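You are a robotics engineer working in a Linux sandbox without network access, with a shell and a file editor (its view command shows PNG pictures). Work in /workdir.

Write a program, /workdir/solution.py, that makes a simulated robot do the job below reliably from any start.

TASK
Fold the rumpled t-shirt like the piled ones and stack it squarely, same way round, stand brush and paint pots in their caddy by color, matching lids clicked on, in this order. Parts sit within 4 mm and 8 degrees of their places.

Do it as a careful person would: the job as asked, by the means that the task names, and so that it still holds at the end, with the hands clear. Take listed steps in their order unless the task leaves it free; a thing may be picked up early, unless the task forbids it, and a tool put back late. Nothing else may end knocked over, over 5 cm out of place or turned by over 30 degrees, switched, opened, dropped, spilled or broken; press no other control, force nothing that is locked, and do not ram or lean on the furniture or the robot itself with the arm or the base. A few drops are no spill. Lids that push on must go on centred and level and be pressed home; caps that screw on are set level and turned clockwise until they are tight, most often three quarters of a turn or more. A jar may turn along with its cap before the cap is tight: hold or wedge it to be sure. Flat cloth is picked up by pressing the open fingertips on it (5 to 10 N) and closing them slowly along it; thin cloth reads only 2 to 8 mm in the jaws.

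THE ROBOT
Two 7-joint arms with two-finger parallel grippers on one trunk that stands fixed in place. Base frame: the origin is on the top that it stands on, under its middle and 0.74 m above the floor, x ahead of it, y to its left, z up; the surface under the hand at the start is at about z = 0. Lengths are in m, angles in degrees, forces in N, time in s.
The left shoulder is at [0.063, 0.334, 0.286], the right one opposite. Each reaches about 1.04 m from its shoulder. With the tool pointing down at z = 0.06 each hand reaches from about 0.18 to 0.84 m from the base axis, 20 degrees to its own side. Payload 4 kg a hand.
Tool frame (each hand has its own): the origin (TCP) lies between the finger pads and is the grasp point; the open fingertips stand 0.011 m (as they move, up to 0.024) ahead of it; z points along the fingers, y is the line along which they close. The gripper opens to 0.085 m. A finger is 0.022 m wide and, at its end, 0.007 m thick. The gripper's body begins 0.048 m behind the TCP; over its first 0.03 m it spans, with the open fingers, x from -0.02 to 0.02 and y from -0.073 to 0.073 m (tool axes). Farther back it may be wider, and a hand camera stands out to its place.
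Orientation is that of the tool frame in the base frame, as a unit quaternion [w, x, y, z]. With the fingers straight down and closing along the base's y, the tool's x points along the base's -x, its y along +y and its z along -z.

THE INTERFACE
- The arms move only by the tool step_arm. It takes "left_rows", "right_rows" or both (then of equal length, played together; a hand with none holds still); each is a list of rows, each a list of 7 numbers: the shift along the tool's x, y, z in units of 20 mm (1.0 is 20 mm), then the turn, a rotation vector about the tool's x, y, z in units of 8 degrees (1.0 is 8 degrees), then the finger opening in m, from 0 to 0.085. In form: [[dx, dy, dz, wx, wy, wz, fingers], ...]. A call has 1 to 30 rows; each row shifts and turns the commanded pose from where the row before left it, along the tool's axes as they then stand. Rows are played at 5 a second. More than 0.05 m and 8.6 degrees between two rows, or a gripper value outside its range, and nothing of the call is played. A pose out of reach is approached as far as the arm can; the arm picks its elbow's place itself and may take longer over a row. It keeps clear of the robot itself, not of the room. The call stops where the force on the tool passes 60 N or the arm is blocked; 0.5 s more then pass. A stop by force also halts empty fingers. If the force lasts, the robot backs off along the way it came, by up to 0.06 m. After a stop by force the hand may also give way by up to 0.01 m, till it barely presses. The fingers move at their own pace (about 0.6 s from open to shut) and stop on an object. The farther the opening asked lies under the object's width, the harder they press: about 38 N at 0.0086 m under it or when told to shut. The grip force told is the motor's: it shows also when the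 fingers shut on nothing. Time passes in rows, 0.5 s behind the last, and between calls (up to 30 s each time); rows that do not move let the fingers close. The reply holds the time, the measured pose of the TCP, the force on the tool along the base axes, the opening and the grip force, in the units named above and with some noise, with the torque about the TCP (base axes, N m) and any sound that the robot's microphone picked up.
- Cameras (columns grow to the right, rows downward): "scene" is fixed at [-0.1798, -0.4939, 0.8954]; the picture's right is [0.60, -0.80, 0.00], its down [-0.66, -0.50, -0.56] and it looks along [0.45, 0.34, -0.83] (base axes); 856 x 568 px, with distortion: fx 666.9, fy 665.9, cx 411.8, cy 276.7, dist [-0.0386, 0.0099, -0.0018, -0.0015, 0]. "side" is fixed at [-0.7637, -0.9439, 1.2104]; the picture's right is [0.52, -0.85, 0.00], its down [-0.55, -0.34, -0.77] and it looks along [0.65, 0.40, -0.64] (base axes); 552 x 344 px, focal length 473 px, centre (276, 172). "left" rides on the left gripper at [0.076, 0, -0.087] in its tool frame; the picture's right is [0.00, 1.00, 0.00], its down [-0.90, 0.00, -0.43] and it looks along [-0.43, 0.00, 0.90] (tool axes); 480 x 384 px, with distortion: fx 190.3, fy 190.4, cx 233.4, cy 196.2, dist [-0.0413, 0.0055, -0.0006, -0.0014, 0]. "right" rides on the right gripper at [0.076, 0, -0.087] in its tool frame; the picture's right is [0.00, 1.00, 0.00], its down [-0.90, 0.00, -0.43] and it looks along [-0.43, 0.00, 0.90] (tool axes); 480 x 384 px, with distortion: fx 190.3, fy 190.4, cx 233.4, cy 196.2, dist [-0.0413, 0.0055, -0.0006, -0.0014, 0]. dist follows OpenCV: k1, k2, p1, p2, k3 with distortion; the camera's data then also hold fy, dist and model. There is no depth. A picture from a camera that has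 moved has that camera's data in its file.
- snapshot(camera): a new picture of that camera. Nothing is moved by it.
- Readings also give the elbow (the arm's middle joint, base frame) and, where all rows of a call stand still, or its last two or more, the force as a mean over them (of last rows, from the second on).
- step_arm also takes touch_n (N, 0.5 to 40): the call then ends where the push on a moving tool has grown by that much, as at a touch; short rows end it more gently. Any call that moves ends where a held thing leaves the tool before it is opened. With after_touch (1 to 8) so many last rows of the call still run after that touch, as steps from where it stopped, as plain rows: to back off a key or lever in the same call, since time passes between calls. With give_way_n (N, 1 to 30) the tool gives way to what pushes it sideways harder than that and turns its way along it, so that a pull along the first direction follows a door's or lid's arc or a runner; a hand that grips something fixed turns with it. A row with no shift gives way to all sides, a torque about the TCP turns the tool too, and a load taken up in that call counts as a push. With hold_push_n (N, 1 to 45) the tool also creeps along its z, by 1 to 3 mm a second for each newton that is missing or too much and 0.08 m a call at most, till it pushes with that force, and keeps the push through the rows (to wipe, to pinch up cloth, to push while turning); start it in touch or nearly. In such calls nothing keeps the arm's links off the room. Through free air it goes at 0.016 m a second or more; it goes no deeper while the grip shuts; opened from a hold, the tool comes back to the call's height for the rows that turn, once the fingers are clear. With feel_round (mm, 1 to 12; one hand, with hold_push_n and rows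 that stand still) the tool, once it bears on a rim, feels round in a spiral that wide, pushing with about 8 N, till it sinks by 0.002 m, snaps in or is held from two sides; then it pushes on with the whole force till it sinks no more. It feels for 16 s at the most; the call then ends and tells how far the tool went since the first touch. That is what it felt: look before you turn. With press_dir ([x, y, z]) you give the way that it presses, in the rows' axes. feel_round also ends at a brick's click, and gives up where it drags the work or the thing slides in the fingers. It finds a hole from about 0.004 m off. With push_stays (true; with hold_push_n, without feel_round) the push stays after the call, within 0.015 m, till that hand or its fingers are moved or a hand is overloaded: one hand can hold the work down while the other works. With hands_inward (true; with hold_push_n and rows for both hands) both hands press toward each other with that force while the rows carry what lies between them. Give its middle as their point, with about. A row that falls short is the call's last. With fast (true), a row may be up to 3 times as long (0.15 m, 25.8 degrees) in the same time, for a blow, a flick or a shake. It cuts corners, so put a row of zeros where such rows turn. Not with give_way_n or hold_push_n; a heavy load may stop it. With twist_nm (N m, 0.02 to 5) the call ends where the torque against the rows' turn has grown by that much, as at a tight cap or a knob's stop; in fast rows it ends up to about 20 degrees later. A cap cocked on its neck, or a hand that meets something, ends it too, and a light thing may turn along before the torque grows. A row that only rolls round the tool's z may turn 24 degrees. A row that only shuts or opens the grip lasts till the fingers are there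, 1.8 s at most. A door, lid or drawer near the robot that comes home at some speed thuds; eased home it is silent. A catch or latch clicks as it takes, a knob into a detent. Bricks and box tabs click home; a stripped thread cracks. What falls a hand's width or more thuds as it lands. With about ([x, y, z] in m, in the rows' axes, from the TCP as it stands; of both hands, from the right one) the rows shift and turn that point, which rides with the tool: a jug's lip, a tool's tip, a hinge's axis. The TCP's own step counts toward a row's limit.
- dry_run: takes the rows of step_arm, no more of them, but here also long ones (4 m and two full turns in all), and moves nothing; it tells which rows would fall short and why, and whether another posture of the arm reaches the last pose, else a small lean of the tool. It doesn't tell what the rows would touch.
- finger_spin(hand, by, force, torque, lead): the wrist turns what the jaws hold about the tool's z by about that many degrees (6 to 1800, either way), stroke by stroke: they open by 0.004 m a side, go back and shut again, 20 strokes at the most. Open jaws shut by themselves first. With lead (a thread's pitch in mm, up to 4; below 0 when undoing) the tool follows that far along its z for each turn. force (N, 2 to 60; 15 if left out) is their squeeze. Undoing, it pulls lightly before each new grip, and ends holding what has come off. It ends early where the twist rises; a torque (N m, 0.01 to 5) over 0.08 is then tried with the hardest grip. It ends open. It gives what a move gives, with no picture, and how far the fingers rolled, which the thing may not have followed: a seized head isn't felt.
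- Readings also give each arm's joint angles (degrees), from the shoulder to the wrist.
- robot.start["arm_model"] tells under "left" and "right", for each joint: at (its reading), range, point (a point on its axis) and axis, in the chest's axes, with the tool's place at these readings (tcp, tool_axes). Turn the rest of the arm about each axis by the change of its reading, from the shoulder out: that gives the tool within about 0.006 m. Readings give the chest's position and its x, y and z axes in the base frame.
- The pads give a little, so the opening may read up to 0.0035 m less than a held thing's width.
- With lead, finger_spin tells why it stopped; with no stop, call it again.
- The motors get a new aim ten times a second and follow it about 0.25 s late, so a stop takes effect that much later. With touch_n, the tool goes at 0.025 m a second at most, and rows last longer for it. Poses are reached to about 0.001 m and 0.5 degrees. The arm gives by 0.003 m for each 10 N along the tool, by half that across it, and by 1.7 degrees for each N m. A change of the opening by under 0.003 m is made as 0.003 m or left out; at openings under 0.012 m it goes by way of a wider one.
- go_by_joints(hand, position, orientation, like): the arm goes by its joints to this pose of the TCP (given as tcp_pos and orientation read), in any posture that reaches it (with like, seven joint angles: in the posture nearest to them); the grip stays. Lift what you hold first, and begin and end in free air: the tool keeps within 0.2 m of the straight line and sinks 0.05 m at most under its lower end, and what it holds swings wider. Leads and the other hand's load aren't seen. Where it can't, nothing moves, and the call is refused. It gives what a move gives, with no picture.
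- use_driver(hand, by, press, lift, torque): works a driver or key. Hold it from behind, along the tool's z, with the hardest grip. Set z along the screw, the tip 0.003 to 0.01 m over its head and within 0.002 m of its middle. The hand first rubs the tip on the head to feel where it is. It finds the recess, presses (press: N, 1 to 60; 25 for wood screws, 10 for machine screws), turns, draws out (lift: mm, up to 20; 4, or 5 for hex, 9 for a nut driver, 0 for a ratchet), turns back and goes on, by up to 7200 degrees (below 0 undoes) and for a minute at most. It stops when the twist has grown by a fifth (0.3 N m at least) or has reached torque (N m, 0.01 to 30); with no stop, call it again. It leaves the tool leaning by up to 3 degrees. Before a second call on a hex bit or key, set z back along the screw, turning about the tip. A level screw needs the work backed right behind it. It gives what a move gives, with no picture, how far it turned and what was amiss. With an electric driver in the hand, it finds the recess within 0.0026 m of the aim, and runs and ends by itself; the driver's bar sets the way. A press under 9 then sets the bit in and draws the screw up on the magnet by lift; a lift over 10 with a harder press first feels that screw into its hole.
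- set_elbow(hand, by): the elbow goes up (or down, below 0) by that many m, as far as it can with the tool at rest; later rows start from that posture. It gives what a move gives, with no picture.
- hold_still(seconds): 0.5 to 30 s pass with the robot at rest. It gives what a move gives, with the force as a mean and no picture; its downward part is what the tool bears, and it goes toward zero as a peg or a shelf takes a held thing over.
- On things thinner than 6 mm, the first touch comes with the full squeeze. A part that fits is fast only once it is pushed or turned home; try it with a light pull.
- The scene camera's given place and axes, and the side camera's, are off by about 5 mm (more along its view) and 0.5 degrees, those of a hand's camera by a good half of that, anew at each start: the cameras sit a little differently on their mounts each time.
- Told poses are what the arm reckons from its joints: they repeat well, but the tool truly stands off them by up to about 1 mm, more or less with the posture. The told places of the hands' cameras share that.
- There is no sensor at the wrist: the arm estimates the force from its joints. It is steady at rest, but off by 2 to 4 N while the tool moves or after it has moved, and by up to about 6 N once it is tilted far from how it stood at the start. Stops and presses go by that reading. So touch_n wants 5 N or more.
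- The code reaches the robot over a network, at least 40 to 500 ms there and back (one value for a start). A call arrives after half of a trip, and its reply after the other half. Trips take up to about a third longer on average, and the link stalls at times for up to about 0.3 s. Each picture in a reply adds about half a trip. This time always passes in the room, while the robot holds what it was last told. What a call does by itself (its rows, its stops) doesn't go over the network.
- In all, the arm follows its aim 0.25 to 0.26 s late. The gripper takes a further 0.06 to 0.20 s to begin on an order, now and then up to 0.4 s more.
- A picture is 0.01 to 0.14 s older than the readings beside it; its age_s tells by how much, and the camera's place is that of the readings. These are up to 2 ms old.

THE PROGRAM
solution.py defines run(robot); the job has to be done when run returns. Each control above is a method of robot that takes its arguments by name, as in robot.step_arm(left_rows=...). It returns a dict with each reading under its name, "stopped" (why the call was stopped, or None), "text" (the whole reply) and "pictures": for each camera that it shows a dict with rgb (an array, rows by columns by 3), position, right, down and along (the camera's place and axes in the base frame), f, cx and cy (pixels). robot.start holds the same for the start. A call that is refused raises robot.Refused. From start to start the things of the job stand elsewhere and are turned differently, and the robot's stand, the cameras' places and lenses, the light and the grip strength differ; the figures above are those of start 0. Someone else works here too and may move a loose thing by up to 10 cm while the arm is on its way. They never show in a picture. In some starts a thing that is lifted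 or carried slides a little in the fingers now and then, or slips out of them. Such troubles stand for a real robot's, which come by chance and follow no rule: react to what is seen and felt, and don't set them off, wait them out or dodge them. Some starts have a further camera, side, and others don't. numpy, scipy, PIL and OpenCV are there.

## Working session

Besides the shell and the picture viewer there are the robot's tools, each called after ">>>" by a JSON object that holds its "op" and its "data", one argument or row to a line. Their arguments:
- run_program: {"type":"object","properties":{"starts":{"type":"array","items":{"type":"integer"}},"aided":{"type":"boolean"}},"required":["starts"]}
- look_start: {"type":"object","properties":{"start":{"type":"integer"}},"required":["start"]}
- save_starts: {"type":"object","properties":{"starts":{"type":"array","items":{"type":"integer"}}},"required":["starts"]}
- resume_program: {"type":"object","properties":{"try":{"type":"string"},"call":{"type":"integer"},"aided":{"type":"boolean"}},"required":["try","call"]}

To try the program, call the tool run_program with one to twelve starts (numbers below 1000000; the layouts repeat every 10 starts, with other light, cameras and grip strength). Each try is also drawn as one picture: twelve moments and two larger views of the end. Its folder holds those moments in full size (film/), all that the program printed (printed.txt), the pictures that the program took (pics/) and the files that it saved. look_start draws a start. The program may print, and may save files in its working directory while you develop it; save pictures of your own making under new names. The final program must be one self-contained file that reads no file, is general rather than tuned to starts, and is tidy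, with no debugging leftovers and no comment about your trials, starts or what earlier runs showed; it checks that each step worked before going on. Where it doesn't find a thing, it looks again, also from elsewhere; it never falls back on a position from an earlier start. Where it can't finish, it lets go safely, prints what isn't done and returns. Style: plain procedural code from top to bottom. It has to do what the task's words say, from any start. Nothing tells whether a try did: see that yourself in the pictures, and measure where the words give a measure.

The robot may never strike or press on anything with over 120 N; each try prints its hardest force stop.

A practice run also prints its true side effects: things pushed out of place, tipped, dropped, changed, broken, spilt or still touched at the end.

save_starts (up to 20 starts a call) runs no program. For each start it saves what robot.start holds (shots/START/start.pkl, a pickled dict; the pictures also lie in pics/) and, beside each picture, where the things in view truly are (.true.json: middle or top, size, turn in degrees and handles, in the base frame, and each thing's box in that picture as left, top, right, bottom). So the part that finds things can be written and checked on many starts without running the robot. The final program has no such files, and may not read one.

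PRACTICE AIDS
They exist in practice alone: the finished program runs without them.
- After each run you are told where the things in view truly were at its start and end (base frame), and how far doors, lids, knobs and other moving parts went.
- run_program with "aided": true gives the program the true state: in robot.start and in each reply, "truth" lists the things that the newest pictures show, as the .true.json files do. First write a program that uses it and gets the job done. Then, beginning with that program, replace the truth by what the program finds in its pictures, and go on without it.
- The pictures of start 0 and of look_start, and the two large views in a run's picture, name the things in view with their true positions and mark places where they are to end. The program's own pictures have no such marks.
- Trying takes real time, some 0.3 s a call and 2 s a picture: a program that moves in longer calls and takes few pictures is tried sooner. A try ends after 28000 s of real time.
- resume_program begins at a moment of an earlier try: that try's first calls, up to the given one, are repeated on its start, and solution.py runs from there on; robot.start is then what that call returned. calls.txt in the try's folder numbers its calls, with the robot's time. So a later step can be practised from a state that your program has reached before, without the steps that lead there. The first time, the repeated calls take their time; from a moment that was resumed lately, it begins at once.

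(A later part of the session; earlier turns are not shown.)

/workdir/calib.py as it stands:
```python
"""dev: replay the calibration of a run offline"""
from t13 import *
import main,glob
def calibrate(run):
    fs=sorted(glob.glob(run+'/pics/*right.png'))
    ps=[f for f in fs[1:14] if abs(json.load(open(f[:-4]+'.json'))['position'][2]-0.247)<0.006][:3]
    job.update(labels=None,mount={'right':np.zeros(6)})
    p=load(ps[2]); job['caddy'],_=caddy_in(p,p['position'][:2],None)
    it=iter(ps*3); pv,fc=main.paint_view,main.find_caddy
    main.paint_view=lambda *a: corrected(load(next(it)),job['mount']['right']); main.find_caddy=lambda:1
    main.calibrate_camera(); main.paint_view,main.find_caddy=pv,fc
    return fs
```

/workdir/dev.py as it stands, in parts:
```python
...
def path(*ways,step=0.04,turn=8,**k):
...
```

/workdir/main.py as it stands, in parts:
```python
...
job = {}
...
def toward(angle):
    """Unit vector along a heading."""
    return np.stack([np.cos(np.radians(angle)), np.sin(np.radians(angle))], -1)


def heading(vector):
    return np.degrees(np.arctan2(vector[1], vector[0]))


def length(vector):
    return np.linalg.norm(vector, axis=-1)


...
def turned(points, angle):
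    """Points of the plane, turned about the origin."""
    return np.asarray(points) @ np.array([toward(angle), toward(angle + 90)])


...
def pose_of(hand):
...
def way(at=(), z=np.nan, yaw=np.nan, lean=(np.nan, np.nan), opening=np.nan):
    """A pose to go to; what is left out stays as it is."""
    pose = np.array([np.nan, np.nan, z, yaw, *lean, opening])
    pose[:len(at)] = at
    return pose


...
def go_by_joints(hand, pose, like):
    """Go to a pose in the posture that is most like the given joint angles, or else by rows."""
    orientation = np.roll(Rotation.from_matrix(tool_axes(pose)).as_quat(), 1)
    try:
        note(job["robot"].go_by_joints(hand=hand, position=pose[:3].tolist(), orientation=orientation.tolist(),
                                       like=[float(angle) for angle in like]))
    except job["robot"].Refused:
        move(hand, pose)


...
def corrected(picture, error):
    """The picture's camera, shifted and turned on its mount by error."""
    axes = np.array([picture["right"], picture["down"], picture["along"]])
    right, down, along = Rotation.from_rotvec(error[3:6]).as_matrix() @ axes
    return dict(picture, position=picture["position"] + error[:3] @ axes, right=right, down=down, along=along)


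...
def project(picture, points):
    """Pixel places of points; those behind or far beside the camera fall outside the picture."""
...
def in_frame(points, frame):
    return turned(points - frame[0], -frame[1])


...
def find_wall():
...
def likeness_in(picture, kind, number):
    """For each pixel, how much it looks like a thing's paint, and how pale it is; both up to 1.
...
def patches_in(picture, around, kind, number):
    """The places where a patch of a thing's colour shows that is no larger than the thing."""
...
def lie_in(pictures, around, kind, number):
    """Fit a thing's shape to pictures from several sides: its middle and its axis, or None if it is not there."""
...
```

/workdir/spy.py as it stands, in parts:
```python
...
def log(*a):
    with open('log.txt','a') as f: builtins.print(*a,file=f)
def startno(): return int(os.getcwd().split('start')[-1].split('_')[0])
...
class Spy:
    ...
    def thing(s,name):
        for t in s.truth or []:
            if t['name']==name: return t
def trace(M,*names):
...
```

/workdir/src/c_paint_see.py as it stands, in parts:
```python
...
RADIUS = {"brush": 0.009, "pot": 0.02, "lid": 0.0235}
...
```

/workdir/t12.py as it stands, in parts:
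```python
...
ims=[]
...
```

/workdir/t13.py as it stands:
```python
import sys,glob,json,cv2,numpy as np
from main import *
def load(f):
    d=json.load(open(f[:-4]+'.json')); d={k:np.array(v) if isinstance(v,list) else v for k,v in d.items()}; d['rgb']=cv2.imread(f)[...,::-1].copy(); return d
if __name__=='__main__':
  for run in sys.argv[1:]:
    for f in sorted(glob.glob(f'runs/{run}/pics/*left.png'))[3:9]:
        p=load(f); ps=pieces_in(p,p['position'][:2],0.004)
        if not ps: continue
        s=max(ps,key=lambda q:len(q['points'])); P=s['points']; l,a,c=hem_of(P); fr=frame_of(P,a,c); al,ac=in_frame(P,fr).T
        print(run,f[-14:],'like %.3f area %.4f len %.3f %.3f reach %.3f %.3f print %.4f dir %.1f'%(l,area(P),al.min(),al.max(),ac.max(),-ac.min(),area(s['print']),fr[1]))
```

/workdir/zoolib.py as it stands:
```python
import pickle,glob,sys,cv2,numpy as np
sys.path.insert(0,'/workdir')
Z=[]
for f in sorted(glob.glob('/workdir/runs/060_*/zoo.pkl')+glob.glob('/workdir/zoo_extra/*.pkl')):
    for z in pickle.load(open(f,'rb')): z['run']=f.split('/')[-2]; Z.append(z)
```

```bash
cd /workdir; python3 - <<'EOF'
from calib import *
import pickle
W={}
for run in sorted(glob.glob('runs/060_*')):
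    calibrate(run); W[run.split('/')[-1]]=job['woods']
pickle.dump(W,open('woods.pkl','wb'))
EOF
cat >> zoolib.py <<'EOF'
W=pickle.load(open('/workdir/woods.pkl','rb'))
for z in Z: z['job'].setdefault('woods',W.get(z['run']))
EOF
cat > t34.py <<'EOF'
from zoolib import *
from main import *
np.set_printoptions(precision=2,suppress=True,linewidth=200)
part=int(sys.argv[1])
for i in range(part,len(Z),2):
    z=Z[i]; job.update(z['job']); c=np.array(z['truth']['centre']); kind,number=z['kind'],z['number']
    around=job['caddy'][0]+turned([0,-0.05],job['caddy'][1])
    def uniq(P):
        U=[]
        for p in P:
            if all(length(p-u)>0.02 for u in U): U.append(p)
        return U
    P=uniq(patches_in(z['pics'][0],around,kind,number))
    P2=uniq(patches_in(z['pics'][1],c,kind,number))
    d=lambda L:[int(1000*length(p[:2]-c[:2])) for p in L]
    tt=z['truth']['tilt']; tt=min(tt,180-tt) if kind=='lid' else tt
    out=[]
    for p in P2:
        if length(p[:2]-c[:2])<0.1:
            r=lie_in(z['pics'][1:],p,kind,number)
            out.append('%s:%s'%(d([p]),'None' if r is None else '%s tilt %d/%d'%(((r[0]-c)*1000).round(),np.degrees(np.arccos(r[1][2])),tt)))
    print('%2d'%i,kind,number,'wide',d(P),'close',d(P2),*out)
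EOF
(python3 t34.py 0 > /tmp/o0 2>&1 &  python3 t34.py 1 > /tmp/o1 2>&1; wait); cat /tmp/o0 /tmp/o1 | sort -n
cat > t39.py <<'EOF'
from calib import *
np.set_printoptions(precision=3,suppress=True,linewidth=200)
fs=calibrate('runs/059_start211'); ims=[]
for n in (174,182,195,199,205,212,208,190):
    p=corrected(load('runs/059_start211/pics/%03d_right.png'%n),job['mount']['right']); im=p['rgb'].copy(); L=likeness_in(p,'pot',0)
    for q in patches_in(p,p['position'][:2]+0.04*toward(heading(p['along'])),'pot',0): cv2.circle(im,project(p,q).astype(int),9,(0,0,255),1)
    ims.append(np.vstack([im[:240],np.dstack([(L[:240,:,0]+1)*127,(L[:240,:,1]+1)*60,0*L[:240,:,0]]).astype(np.uint8)]))
cv2.imwrite('v/z.png',np.vstack([np.hstack(ims[:4]),np.hstack(ims[4:])])[...,::-1])
print(lie_in([corrected(load('runs/059_start211/pics/%03d_right.png'%n),job['mount']['right']) for n in (208,190,195,212)],np.array([0.334,-0.355]),'pot',0))
EOF
python3 t39.py
```

```text
 0 pot 0 wide [185] close [2] [2]:[ 1. -2. -0.] tilt 2/0
 1 pot 1 wide [151, 11, 50] close [143, 49, 25] [49]:None [25]:[ 1. -2.  1.] tilt 2/0
 2 pot 2 wide [69, 0] close [69, 2] [69]:None [2]:[ 0. -2. -0.] tilt 93/90
 3 brush 3 wide [11] close [15] [15]:[-2. -1. -1.] tilt 104/98
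 4 lid 0 wide [9] close [13] [13]:[-0. -0. -0.] tilt 50/51
 5 lid 1 wide [4] close [0] [0]:[ 2. -1. -3.] tilt 30/25
 6 pot 2 wide [168, 8] close [163, 13] [13]:[-3.  1.  2.] tilt 62/49
 7 pot 1 wide [162, 1] close [5, 142] [5]:[0. 0. 1.] tilt 95/90
 8 pot 0 wide [221, 11] close [17, 13] [17]:[-1.  1.  2.] tilt 52/51 [13]:[-1.  0.  2.] tilt 53/51
 9 lid 0 wide [7] close [5] [5]:[ 0. -1.  2.] tilt 11/0
10 lid 1 wide [1] close [0] [0]:[ 4.  0. -5.] tilt 45/52
11 pot 2 wide [91, 1] close [2, 85] [2]:[-0. -1. -0.] tilt 93/90 [85]:None
12 pot 1 wide [145, 1] close [2, 130] [2]:[-0.  0.  0.] tilt 95/90
13 pot 0 wide [80, 2] close [82, 4] [82]:None [4]:[ 1. -2. -1.] tilt 92/90
14 lid 0 wide [3] close [4] [4]:[1. 0. 2.] tilt 15/0
15 lid 1 wide [4] close [5] [5]:[ 2.  0. -2.] tilt 50/48
16 lid 2 wide [4] close [4] [4]:[ 0. -0.  1.] tilt 13/0
17 pot 0 wide [224, 12] close [14] [14]:[ 1. -0.  1.] tilt 50/50
18 pot 1 wide [154, 12] close [146, 8, 42] [8]:[ 2.  1. -1.] tilt 2/0 [42]:None
19 pot 2 wide [156, 12] close [148, 15] [15]:[ 1. -1.  1.] tilt 49/50
20 brush 3 wide [20] close [18] [18]:[2. 5. 7.] tilt 84/44
21 lid 0 wide [7] close [5] [5]:[-1.  0.  2.] tilt 42/39
22 lid 1 wide [5] close [8] [8]:[ 1. -1. -5.] tilt 30/0
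23 lid 2 wide [1] close [2] [2]:[ 1.  0. -1.] tilt 51/51
24 pot 2 wide [137, 10] close [6, 134] [6]:[-0. -1. -0.] tilt 2/0
25 pot 1 wide [161, 1] close [145, 8, 88] [8]:[-0. -0. -1.] tilt 96/90 [88]:None
26 pot 0 wide [173] close [2] [2]:[-1. -1.  0.] tilt 2/0
27 lid 0 wide [2] close [4] [4]:[ 0. -2.  2.] tilt 17/0
28 lid 1 wide [12] close [17] [17]:[ 5.  2. -6.] tilt 88/77
29 lid 2 wide [9] close [7] [7]:[ 0. -1.  0.] tilt 48/48
30 pot 0 wide [108, 4] close [103, 4] [4]:[-2. -0.  0.] tilt 93/90
31 pot 1 wide [171, 12] close [167, 15] [15]:[-1.  1. -0.] tilt 56/56
32 pot 2 wide [116, 13] close [114, 12] [12]:[-1. -1.  1.] tilt 18/20
33 brush 3 wide [26] close [10] [10]:[ 1. -3. -5.] tilt 8/0
34 lid 0 wide [9] close [8] [8]:[-1.  1. -0.] tilt 41/40
35 lid 1 wide [4] close [5] [5]:[-0. -1. -2.] tilt 29/0
36 lid 2 wide [5] close [4] [4]:[-0.  1. -1.] tilt 55/55
(array([ 0.344, -0.346,  0.04 ]), array([0.64 , 0.585, 0.498]))
```

View /workdir/v/z.png

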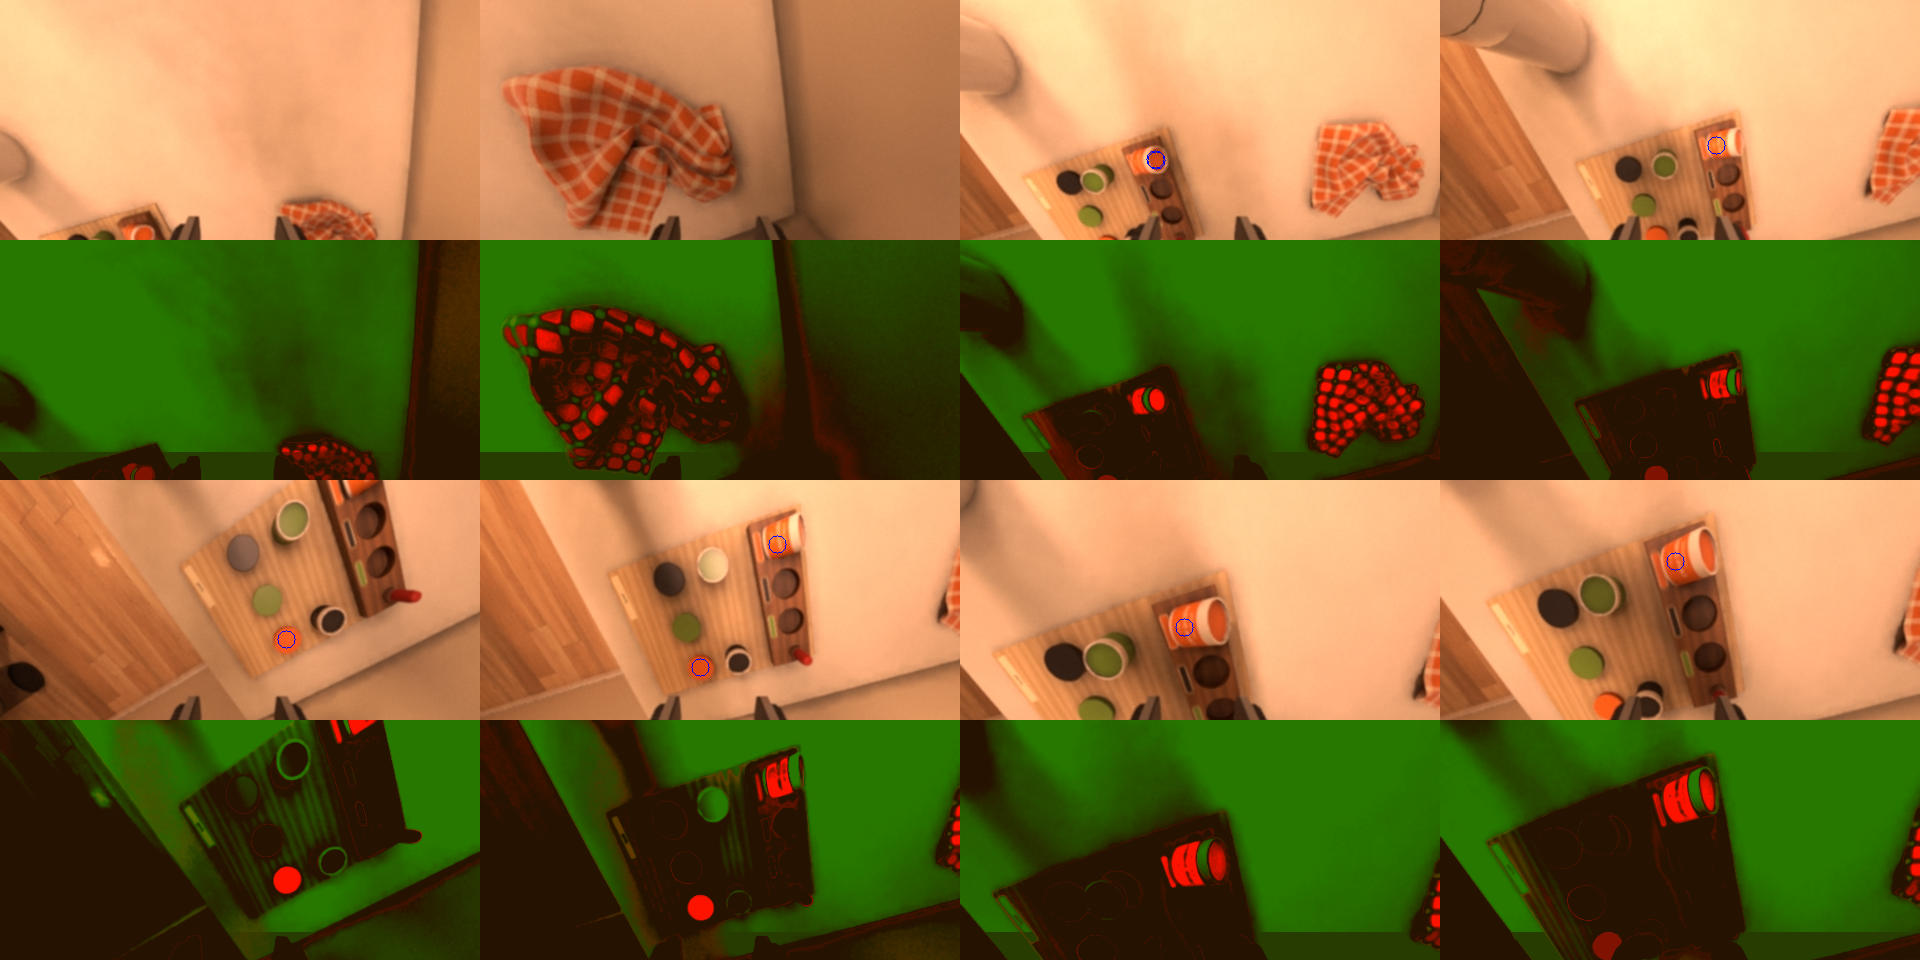

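```bash
cd /workdir; cat > drops.py <<'EOF'
import sys; sys.path.insert(0,'/workdir')
from devinit import *
NAMES=['orange','black','green']
def name_of(kind,number): return 'stencil brush' if kind=='brush' else NAMES[number]+(' paint pot' if kind=='pot' else ' pot lid')
trace(M,'is_seated','after_slide','find_thing','take','target_for','calibrate_camera','put_back','press_lid','see_from_three_sides','set_right','grip','turn_over','is_overturned')
def run(robot):
    robot=Spy(robot); n=startno(); rng=np.random.default_rng(n); plan=PLAN(n,rng); log('PLAN',plan)
    real=M.carry; realtake=M.take
    def truth(tag,kind,number):
        t=robot.thing(name_of(kind,number))
        log(tag,kind,number,t and ('caddy',in_frame(np.array(t['centre'][:2]),job['caddy']).round(3),'at',t['centre'],'tilt',t['tilt']))
    def carry(kind,number,held,target):
        if (kind,number) not in plan: return real(kind,number,held,target)
        f=plan.pop((kind,number)); mv=M.move
        def move(hand,up,over,**k):
            M.move=mv; now=pose_of(hand); mid=over.copy(); end=over.copy()
            d=length(over[:2]-now[:2]); g=min(1.0,f+0.05/d)
            for i in (0,1,3,4,5): mid[i]=now[i]+f*(over[i]-now[i]); end[i]=now[i]+g*(over[i]-now[i])
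            end[6]=2*RADIUS[kind]+0.012
            mv(hand,up,mid,end,**k); log('DROPPED',kind,number,round(f,2)); mv(hand,way(opening=end[6]))
            mv(hand,way(z=0.15),way(lean=(0,0)))
            return False
        M.move=move
        return real(kind,number,held,target)
    realfind=M.find_thing
    def find(kind,number):
        r=realfind(kind,number); truth('TRUTH',kind,number); return r
    def fold():
        find_wall(); move('left',way((0.25,0.3),z=0.3,yaw=135))
    M.carry=carry; M.fold_shirt=fold; M.find_thing=find
    M.run(robot)
EOF
cat > solution.py <<'EOF'
exec(open('/workdir/drops.py').read())
def PLAN(n,rng):
    plan={('pot',k):rng.uniform(0.6,0.9) for k in range(3)} if n%2==0 else {('lid',k):rng.uniform(0.62,0.92) for k in range(3)}
    if n%3==0: plan['brush',3]=rng.uniform(0.5,0.9)
    return plan
EOF
```

```text
(no output)
```

>>> {"op": "run_program", "data": {
  "starts": [0,1,2,3,4,5,6,7],
  "aided": true
}}

```text
start 0: the program crashed; ended at 72 s after 47 calls; force stops 0; side effects: none; picture: runs/061_start0/film.png
truly, at the start (base frame, m): purple t-shirt middle [0.14, -0.099, 0.032], its own corners (two of the hem, then the upper outer ends) [[0.094, -0.18, 0.004], [0.162, -0.13, 0.001], [0.242, -0.096, 0.003], [0.052, -0.063, 0.009]], the middle of its top edge [0.165, -0.012, 0.01], 22% lying open; orange paint pot middle [0.364, -0.435, 0.028], turned -45.0 degrees; black paint pot middle [0.415, -0.486, 0.028], turned -45.0 degrees; green paint pot middle [0.313, -0.384, 0.028], turned -45.0 degrees; stencil brush middle [0.272, -0.527, 0.042], turned -45.0 degrees; orange pot lid middle [0.37, -0.537, 0.012], turned -45.0 degrees; black pot lid middle [0.262, -0.429, 0.012], turned -45.0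 degrees; green pot lid middle [0.316, -0.483, 0.012], turned -45.0 degrees; paint caddy middle [0.428, -0.371, 0.018], turned -45.0 degrees; paint board middle [0.357, -0.442, 0.003], turned -45.0 degrees; orange napkin middle [0.737, -0.148, 0.014], its own corners [[0.801, -0.157, 0.001], [0.782, -0.065, 0.004], [0.633, -0.167, 0.001], [0.773, -0.258, 0.001]], 34% lying open
truly, at the end (base frame, m): purple t-shirt middle [0.14, -0.099, 0.032], its own corners (two of the hem, then the upper outer ends) [[0.094, -0.18, 0.004], [0.162, -0.13, 0.001], [0.242, -0.096, 0.003], [0.052, -0.063, 0.009]], the middle of its top edge [0.165, -0.012, 0.01], 22% lying open; orange paint pot middle [0.364, -0.435, 0.028], turned -45.0 degrees; black paint pot middle [0.415, -0.486, 0.028], turned -45.0 degrees; green paint pot middle [0.313, -0.384, 0.028], turned -45.0 degrees; stencil brush middle [0.403, -0.45, 0.015], turned -43.0 degrees; orange pot lid middle [0.37, -0.537, 0.012], turned -45.0 degrees; black pot lid middle [0.262, -0.429, 0.012], turned -45.0 degrees; green pot lid middle [0.316, -0.483, 0.012], turned -45.0 degrees; paint board middle [0.357, -0.442, 0.003], turned -45.0 degrees; paint caddy middle [0.428, -0.371, 0.018], turned -45.0 degrees
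Traceback (most recent call last):
  File "<string>", line 31, in run
  File "/workdir/main.py", line 1548, in run
    steps[0][1]()
    ~~~~~~~~~~~^^
  File "/workdir/main.py", line 1518, in fill_caddy
    stand_in_caddy("brush", BRUSH_HOLE)
    ~~~~~~~~~~~~~~^^^^^^^^^^^^^^^^^^^^^
  File "/workdir/main.py", line 1465, in stand_in_caddy
    held = None if target is None else take(kind, number)
                                       ~~~~^^^^^^^^^^^^^^
  File "/workdir/spy.py", line 35, in g
    r=f(*a,**k)
  File "/workdir/main.py", line 1373, in take
    job["last seen"][kind, number] = set_right(kind, number, *lie)
                                     ~~~~~~~~~^^^^^^^^^^^^^^^^^^^^
  File "/workdir/spy.py", line 35, in g
    r=f(*a,**k)
  File "/workdir/main.py", line 1308, in set_right
    grips += [(HEIGHT[kind], 90)] * (lies and tilt > 80)
             ~~~~~~~~~~~~~~~~~~~~~^~~~~~~~~~~~~~~~~~~~~~
TypeError: can't multiply sequence by non-int of type 'numpy.bool'

start 1: the program ran to its end; ended at 564 s after 350 calls; force stops 0; side effects: none; picture: runs/061_start1/film.png
truly, at the start (base frame, m): purple t-shirt middle [0.104, -0.134, 0.032], its own corners (two of the hem, then the upper outer ends) [[0.059, -0.216, 0.004], [0.127, -0.165, 0.001], [0.207, -0.132, 0.003], [0.017, -0.099, 0.009]], the middle of its top edge [0.129, -0.047, 0.01], 22% lying open; orange paint pot middle [0.329, -0.47, 0.028], turned -45.0 degrees; black paint pot middle [0.38, -0.521, 0.028], turned -45.0 degrees; green paint pot middle [0.278, -0.419, 0.028], turned -45.0 degrees; stencil brush middle [0.237, -0.562, 0.042], turned -45.0 degrees; orange pot lid middle [0.334, -0.572, 0.012], turned -45.0 degrees; black pot lid middle [0.227, -0.465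, 0.012], turned -45.0 degrees; green pot lid middle [0.281, -0.518, 0.012], turned -45.0 degrees; paint caddy middle [0.392, -0.407, 0.018], turned -45.0 degrees; paint board middle [0.322, -0.477, 0.003], turned -45.0 degrees; orange napkin middle [0.701, -0.183, 0.014], its own corners [[0.766, -0.192, 0.001], [0.746, -0.101, 0.004], [0.598, -0.202, 0.001], [0.738, -0.294, 0.001]], 34% lying open
truly, at the end (base frame, m): purple t-shirt middle [0.104, -0.134, 0.032], its own corners (two of the hem, then the upper outer ends) [[0.059, -0.216, 0.004], [0.127, -0.165, 0.001], [0.207, -0.132, 0.003], [0.017, -0.099, 0.009]], the middle of its top edge [0.129, -0.047, 0.01], 22% lying open; orange paint pot middle [0.345, -0.349, 0.034], turned -46.0 degrees; black paint pot middle [0.384, -0.389, 0.034], turned -45.0 degrees; green paint pot middle [0.424, -0.428, 0.034], turned -45.0 degrees; stencil brush middle [0.457, -0.464, 0.046], turned -45.0 degrees; orange pot lid middle [0.345, -0.349, 0.055], turned 13.0 degrees; black pot lid middle [0.384, -0.389, 0.055], turned 104.0 degrees; green pot lid middle [0.424, -0.428, 0.055], turned 12.0 degrees; paint caddy middle [0.394, -0.407, 0.018], turned -45.0 degrees; paint board middle [0.322, -0.477, 0.003], turned -45.0 degrees

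start 2: the program crashed; ended at 267 s after 224 calls; force stops 0; side effects: none; picture: runs/061_start2/film.png
truly, at the start (base frame, m): purple t-shirt middle [0.069, -0.169, 0.032], its own corners (two of the hem, then the upper outer ends) [[0.023, -0.251, 0.004], [0.091, -0.201, 0.001], [0.172, -0.167, 0.003], [-0.018, -0.134, 0.009]], the middle of its top edge [0.094, -0.082, 0.01], 22% lying open; orange paint pot middle [0.293, -0.506, 0.028], turned -45.0 degrees; black paint pot middle [0.344, -0.556, 0.028], turned -45.0 degrees; green paint pot middle [0.243, -0.455, 0.028], turned -45.0 degrees; stencil brush middle [0.202, -0.598, 0.042], turned -45.0 degrees; orange pot lid middle [0.299, -0.607, 0.012], turned -45.0 degrees; black pot lid middle [0.192, -0.5, 0.012], turned -45.0 degrees; green pot lid middle [0.245, -0.554, 0.012], turned -45.0 degrees; orange napkin middle [0.666, -0.219, 0.014], its own corners [[0.731, -0.228, 0.001], [0.711, -0.136, 0.004], [0.562, -0.237, 0.001], [0.702, -0.329, 0.001]], 34% lying open; paint board middle [0.286, -0.513, 0.003], turned -45.0 degrees
truly, at the end (base frame, m): purple t-shirt middle [0.069, -0.169, 0.032], its own corners (two of the hem, then the upper outer ends) [[0.023, -0.251, 0.004], [0.091, -0.201, 0.001], [0.172, -0.167, 0.003], [-0.018, -0.134, 0.009]], the middle of its top edge [0.094, -0.082, 0.01], 22% lying open; orange paint pot middle [0.308, -0.383, 0.034], turned -46.0 degrees; black paint pot middle [0.347, -0.423, 0.034], turned -46.0 degrees; green paint pot middle [0.387, -0.462, 0.041], turned -57.0 degrees; stencil brush middle [0.422, -0.498, 0.046], turned -41.0 degrees; orange pot lid middle [0.299, -0.607, 0.012], turned -45.0 degrees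; black pot lid middle [0.192, -0.5, 0.012], turned -45.0 degrees; green pot lid middle [0.245, -0.554, 0.012], turned -45.0 degrees; paint caddy middle [0.357, -0.442, 0.018], turned -45.0 degrees; paint board middle [0.286, -0.513, 0.003], turned -45.0 degrees; folded purple t-shirt middle [-0.094, 0.21, 0.03], turned -65.0 degrees
Traceback (most recent call last):
  File "<string>", line 31, in run
  File "/workdir/main.py", line 1548, in run
    steps[0][1]()
    ~~~~~~~~~~~^^
  File "/workdir/main.py", line 1520, in fill_caddy
    stand_in_caddy("pot", number)
    ~~~~~~~~~~~~~~^^^^^^^^^^^^^^^
  File "/workdir/main.py", line 1465, in stand_in_caddy
    held = None if target is None else take(kind, number)
                                       ~~~~^^^^^^^^^^^^^^
  File "/workdir/spy.py", line 35, in g
    r=f(*a,**k)
  File "/workdir/main.py", line 1373, in take
    job["last seen"][kind, number] = set_right(kind, number, *lie)
                                     ~~~~~~~~~^^^^^^^^^^^^^^^^^^^^
  File "/workdir/spy.py", line 35, in g
    r=f(*a,**k)
  File "/workdir/main.py", line 1308, in set_right
    grips += [(HEIGHT[kind], 90)] * (lies and tilt > 80)
             ~~~~~~~~~~~~~~~~~~~~~^~~~~~~~~~~~~~~~~~~~~~
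TypeError: can't multiply sequence by non-int of type 'numpy.bool'

start 3: the program ran to its end; ended at 482 s after 343 calls; force stops 0; side effects: none; picture: runs/061_start3/film.png
truly, at the start (base frame, m): purple t-shirt middle [0.14, -0.169, 0.032], its own corners (two of the hem, then the upper outer ends) [[0.094, -0.251, 0.004], [0.162, -0.201, 0.001], [0.242, -0.167, 0.003], [0.052, -0.134, 0.009]], the middle of its top edge [0.165, -0.082, 0.01], 22% lying open; orange paint pot middle [0.364, -0.506, 0.028], turned -45.0 degrees; black paint pot middle [0.415, -0.556, 0.028], turned -45.0 degrees; green paint pot middle [0.313, -0.455, 0.028], turned -45.0 degrees; stencil brush middle [0.272, -0.598, 0.042], turned -45.0 degrees; orange pot lid middle [0.37, -0.607, 0.012], turned -45.0 degrees; black pot lid middle [0.262, -0.5, 0.012], turned -45.0 degrees; green pot lid middle [0.316, -0.554, 0.012], turned -45.0 degrees; paint caddy middle [0.428, -0.442, 0.018], turned -45.0 degrees; paint board middle [0.357, -0.513, 0.003], turned -45.0 degrees
truly, at the end (base frame, m): purple t-shirt middle [0.14, -0.169, 0.032], its own corners (two of the hem, then the upper outer ends) [[0.094, -0.251, 0.004], [0.162, -0.201, 0.001], [0.242, -0.167, 0.003], [0.052, -0.134, 0.009]], the middle of its top edge [0.165, -0.082, 0.01], 22% lying open; orange paint pot middle [0.382, -0.384, 0.034], turned -46.0 degrees; black paint pot middle [0.421, -0.424, 0.034], turned -45.0 degrees; green paint pot middle [0.461, -0.463, 0.034], turned -46.0 degrees; stencil brush middle [0.494, -0.499, 0.046], turned -49.0 degrees; orange pot lid middle [0.382, -0.384, 0.055], turned 9.0 degrees; black pot lid middle [0.421, -0.424, 0.055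], turned 10.0 degrees; green pot lid middle [0.461, -0.463, 0.055], turned 99.0 degrees; paint caddy middle [0.43, -0.442, 0.018], turned -45.0 degrees; paint board middle [0.358, -0.513, 0.003], turned -45.0 degrees

start 4: the program crashed; ended at 114 s after 86 calls; force stops 0; side effects: none; picture: runs/061_start4/film.png
truly, at the start (base frame, m): purple t-shirt middle [0.14, -0.169, 0.032], its own corners (two of the hem, then the upper outer ends) [[0.094, -0.251, 0.004], [0.162, -0.201, 0.001], [0.242, -0.167, 0.003], [0.052, -0.134, 0.009]], the middle of its top edge [0.165, -0.082, 0.01], 22% lying open; orange paint pot middle [0.364, -0.506, 0.028], turned -45.0 degrees; black paint pot middle [0.415, -0.556, 0.028], turned -45.0 degrees; green paint pot middle [0.313, -0.455, 0.028], turned -45.0 degrees; stencil brush middle [0.272, -0.598, 0.042], turned -45.0 degrees; orange pot lid middle [0.37, -0.607, 0.012], turned -45.0 degrees; black pot lid middle [0.262, -0.5, 0.012], turned -45.0 degrees; green pot lid middle [0.316, -0.554, 0.012], turned -45.0 degrees; paint caddy middle [0.428, -0.442, 0.018], turned -45.0 degrees; paint board middle [0.357, -0.513, 0.003], turned -45.0 degrees; orange napkin middle [0.737, -0.219, 0.014], its own corners [[0.801, -0.228, 0.001], [0.782, -0.136, 0.004], [0.633, -0.237, 0.001], [0.773, -0.329, 0.001]], 34% lying open
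truly, at the end (base frame, m): purple t-shirt middle [0.14, -0.169, 0.032], its own corners (two of the hem, then the upper outer ends) [[0.094, -0.251, 0.004], [0.162, -0.201, 0.001], [0.242, -0.167, 0.003], [0.052, -0.134, 0.009]], the middle of its top edge [0.165, -0.082, 0.01], 22% lying open; orange paint pot middle [0.379, -0.376, 0.041], turned -33.0 degrees; black paint pot middle [0.415, -0.556, 0.028], turned -45.0 degrees; green paint pot middle [0.313, -0.455, 0.028], turned -45.0 degrees; stencil brush middle [0.493, -0.498, 0.046], turned -46.0 degrees; orange pot lid middle [0.37, -0.607, 0.012], turned -45.0 degrees; black pot lid middle [0.262, -0.5, 0.012], turned -45.0 degrees; green pot lid middle [0.316, -0.554, 0.012], turned -45.0 degrees; paint board middle [0.357, -0.513, 0.003], turned -45.0 degrees; paint caddy middle [0.428, -0.441, 0.018], turned -45.0 degrees; folded purple t-shirt middle [-0.064, 0.188, 0.03], turned -52.0 degrees; folded purple t-shirt middle [-0.063, 0.194, 0.01], turned -54.0 degrees
Traceback (most recent call last):
  File "<string>", line 31, in run
  File "/workdir/main.py", line 1548, in run
    steps[0][1]()
    ~~~~~~~~~~~^^
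  File "/workdir/main.py", line 1520, in fill_caddy
    stand_in_caddy("pot", number)
    ~~~~~~~~~~~~~~^^^^^^^^^^^^^^^
  File "/workdir/main.py", line 1465, in stand_in_caddy
    held = None if target is None else take(kind, number)
                                       ~~~~^^^^^^^^^^^^^^
  File "/workdir/spy.py", line 35, in g
    r=f(*a,**k)
  File "/workdir/main.py", line 1373, in take
    job["last seen"][kind, number] = set_right(kind, number, *lie)
                                     ~~~~~~~~~^^^^^^^^^^^^^^^^^^^^
  File "/workdir/spy.py", line 35, in g
    r=f(*a,**k)
  File "/workdir/main.py", line 1308, in set_right
    grips += [(HEIGHT[kind], 90)] * (lies and tilt > 80)
             ~~~~~~~~~~~~~~~~~~~~~^~~~~~~~~~~~~~~~~~~~~~
TypeError: can't multiply sequence by non-int of type 'numpy.bool'

start 5: the program ran to its end; ended at 442 s after 265 calls; force stops 0; side effects: none; picture: runs/061_start5/film.png
truly, at the start (base frame, m): purple t-shirt middle [0.14, -0.099, 0.032], its own corners (two of the hem, then the upper outer ends) [[0.094, -0.18, 0.004], [0.162, -0.13, 0.001], [0.242, -0.096, 0.003], [0.052, -0.063, 0.009]], the middle of its top edge [0.165, -0.012, 0.01], 22% lying open; orange paint pot middle [0.364, -0.435, 0.028], turned -45.0 degrees; black paint pot middle [0.415, -0.486, 0.028], turned -45.0 degrees; green paint pot middle [0.313, -0.384, 0.028], turned -45.0 degrees; stencil brush middle [0.272, -0.527, 0.042], turned -45.0 degrees; orange pot lid middle [0.37, -0.537, 0.012], turned -45.0 degrees; black pot lid middle [0.262, -0.429, 0.012], turned -45.0 degrees; green pot lid middle [0.316, -0.483, 0.012], turned -45.0 degrees; paint board middle [0.357, -0.442, 0.003], turned -45.0 degrees; paint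 caddy middle [0.428, -0.371, 0.018], turned -45.0 degrees
truly, at the end (base frame, m): purple t-shirt middle [0.14, -0.099, 0.032], its own corners (two of the hem, then the upper outer ends) [[0.094, -0.18, 0.004], [0.162, -0.13, 0.001], [0.242, -0.096, 0.003], [0.052, -0.063, 0.009]], the middle of its top edge [0.165, -0.012, 0.01], 22% lying open; orange paint pot middle [0.38, -0.314, 0.034], turned -45.0 degrees; black paint pot middle [0.42, -0.354, 0.034], turned -44.0 degrees; green paint pot middle [0.46, -0.394, 0.034], turned -45.0 degrees; stencil brush middle [0.494, -0.429, 0.046], turned -46.0 degrees; orange pot lid middle [0.38, -0.314, 0.055], turned 54.0 degrees; black pot lid middle [0.42, -0.354, 0.055], turned 108.0 degrees; green pot lid middle [0.46, -0.394, 0.055], turned 50.0 degrees; paint caddy middle [0.429, -0.372, 0.018], turned -45.0 degrees; paint board middle [0.358, -0.442, 0.003], turned -45.0 degrees

start 6: the program ran to its end; ended at 301 s after 212 calls; force stops 0; side effects: none; picture: runs/061_start6/film.png
truly, at the start (base frame, m): purple t-shirt middle [0.175, -0.134, 0.032], its own corners (two of the hem, then the upper outer ends) [[0.129, -0.216, 0.004], [0.197, -0.165, 0.001], [0.278, -0.132, 0.003], [0.088, -0.099, 0.009]], the middle of its top edge [0.2, -0.047, 0.01], 22% lying open; orange paint pot middle [0.4, -0.47, 0.028], turned -45.0 degrees; black paint pot middle [0.45, -0.521, 0.028], turned -45.0 degrees; green paint pot middle [0.349, -0.419, 0.028], turned -45.0 degrees; stencil brush middle [0.308, -0.562, 0.042], turned -45.0 degrees; orange pot lid middle [0.405, -0.572, 0.012], turned -45.0 degrees; black pot lid middle [0.298, -0.465, 0.012], turned -45.0 degrees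; green pot lid middle [0.351, -0.518, 0.012], turned -45.0 degrees; paint caddy middle [0.463, -0.407, 0.018], turned -45.0 degrees; paint board middle [0.392, -0.477, 0.003], turned -45.0 degrees
truly, at the end (base frame, m): purple t-shirt middle [0.175, -0.134, 0.032], its own corners (two of the hem, then the upper outer ends) [[0.129, -0.216, 0.004], [0.197, -0.165, 0.001], [0.278, -0.132, 0.003], [0.088, -0.099, 0.009]], the middle of its top edge [0.2, -0.047, 0.01], 22% lying open; orange paint pot middle [0.417, -0.347, 0.034], turned -60.0 degrees; black paint pot middle [0.456, -0.387, 0.034], turned -50.0 degrees; green paint pot middle [0.495, -0.427, 0.034], turned -56.0 degrees; stencil brush middle [0.528, -0.463, 0.046], turned -39.0 degrees; orange pot lid middle [0.417, -0.347, 0.055], turned -45.0 degrees; black pot lid middle [0.456, -0.387, 0.055], turned -45.0 degrees; green pot lid middle [0.495, -0.427, 0.055], turned -44.0 degrees; paint caddy middle [0.464, -0.406, 0.018], turned -46.0 degrees; paint board middle [0.393, -0.477, 0.003], turned -45.0 degrees

start 7: the program ran to its end; ended at 443 s after 263 calls; force stops 0; side effects: none; picture: runs/061_start7/film.png
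truly, at the start (base frame, m): purple t-shirt middle [0.069, -0.169, 0.032], its own corners (two of the hem, then the upper outer ends) [[0.023, -0.251, 0.004], [0.091, -0.201, 0.001], [0.172, -0.167, 0.003], [-0.018, -0.134, 0.009]], the middle of its top edge [0.094, -0.082, 0.01], 22% lying open; orange paint pot middle [0.293, -0.506, 0.028], turned -45.0 degrees; black paint pot middle [0.344, -0.556, 0.028], turned -45.0 degrees; green paint pot middle [0.243, -0.455, 0.028], turned -45.0 degrees; stencil brush middle [0.202, -0.598, 0.042], turned -45.0 degrees; orange pot lid middle [0.299, -0.607, 0.012], turned -45.0 degrees; black pot lid middle [0.192, -0.5, 0.012], turned -45.0 degrees; green pot lid middle [0.245, -0.554, 0.012], turned -45.0 degrees; paint board middle [0.286, -0.513, 0.003], turned -45.0 degrees
truly, at the end (base frame, m): purple t-shirt middle [0.069, -0.169, 0.032], its own corners (two of the hem, then the upper outer ends) [[0.023, -0.251, 0.004], [0.091, -0.201, 0.001], [0.172, -0.167, 0.003], [-0.018, -0.134, 0.009]], the middle of its top edge [0.094, -0.082, 0.01], 22% lying open; orange paint pot middle [0.309, -0.384, 0.034], turned -48.0 degrees; black paint pot middle [0.349, -0.423, 0.034], turned -48.0 degrees; green paint pot middle [0.388, -0.463, 0.034], turned -46.0 degrees; stencil brush middle [0.423, -0.498, 0.046], turned -45.0 degrees; orange pot lid middle [0.309, -0.384, 0.055], turned 99.0 degrees; black pot lid middle [0.349, -0.423, 0.055], turned 100.0 degrees; green pot lid middle [0.388, -0.463, 0.055], turned 139.0 degrees; paint caddy middle [0.358, -0.442, 0.018], turned -45.0 degrees; paint board middle [0.287, -0.513, 0.003], turned -45.0 degrees
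```

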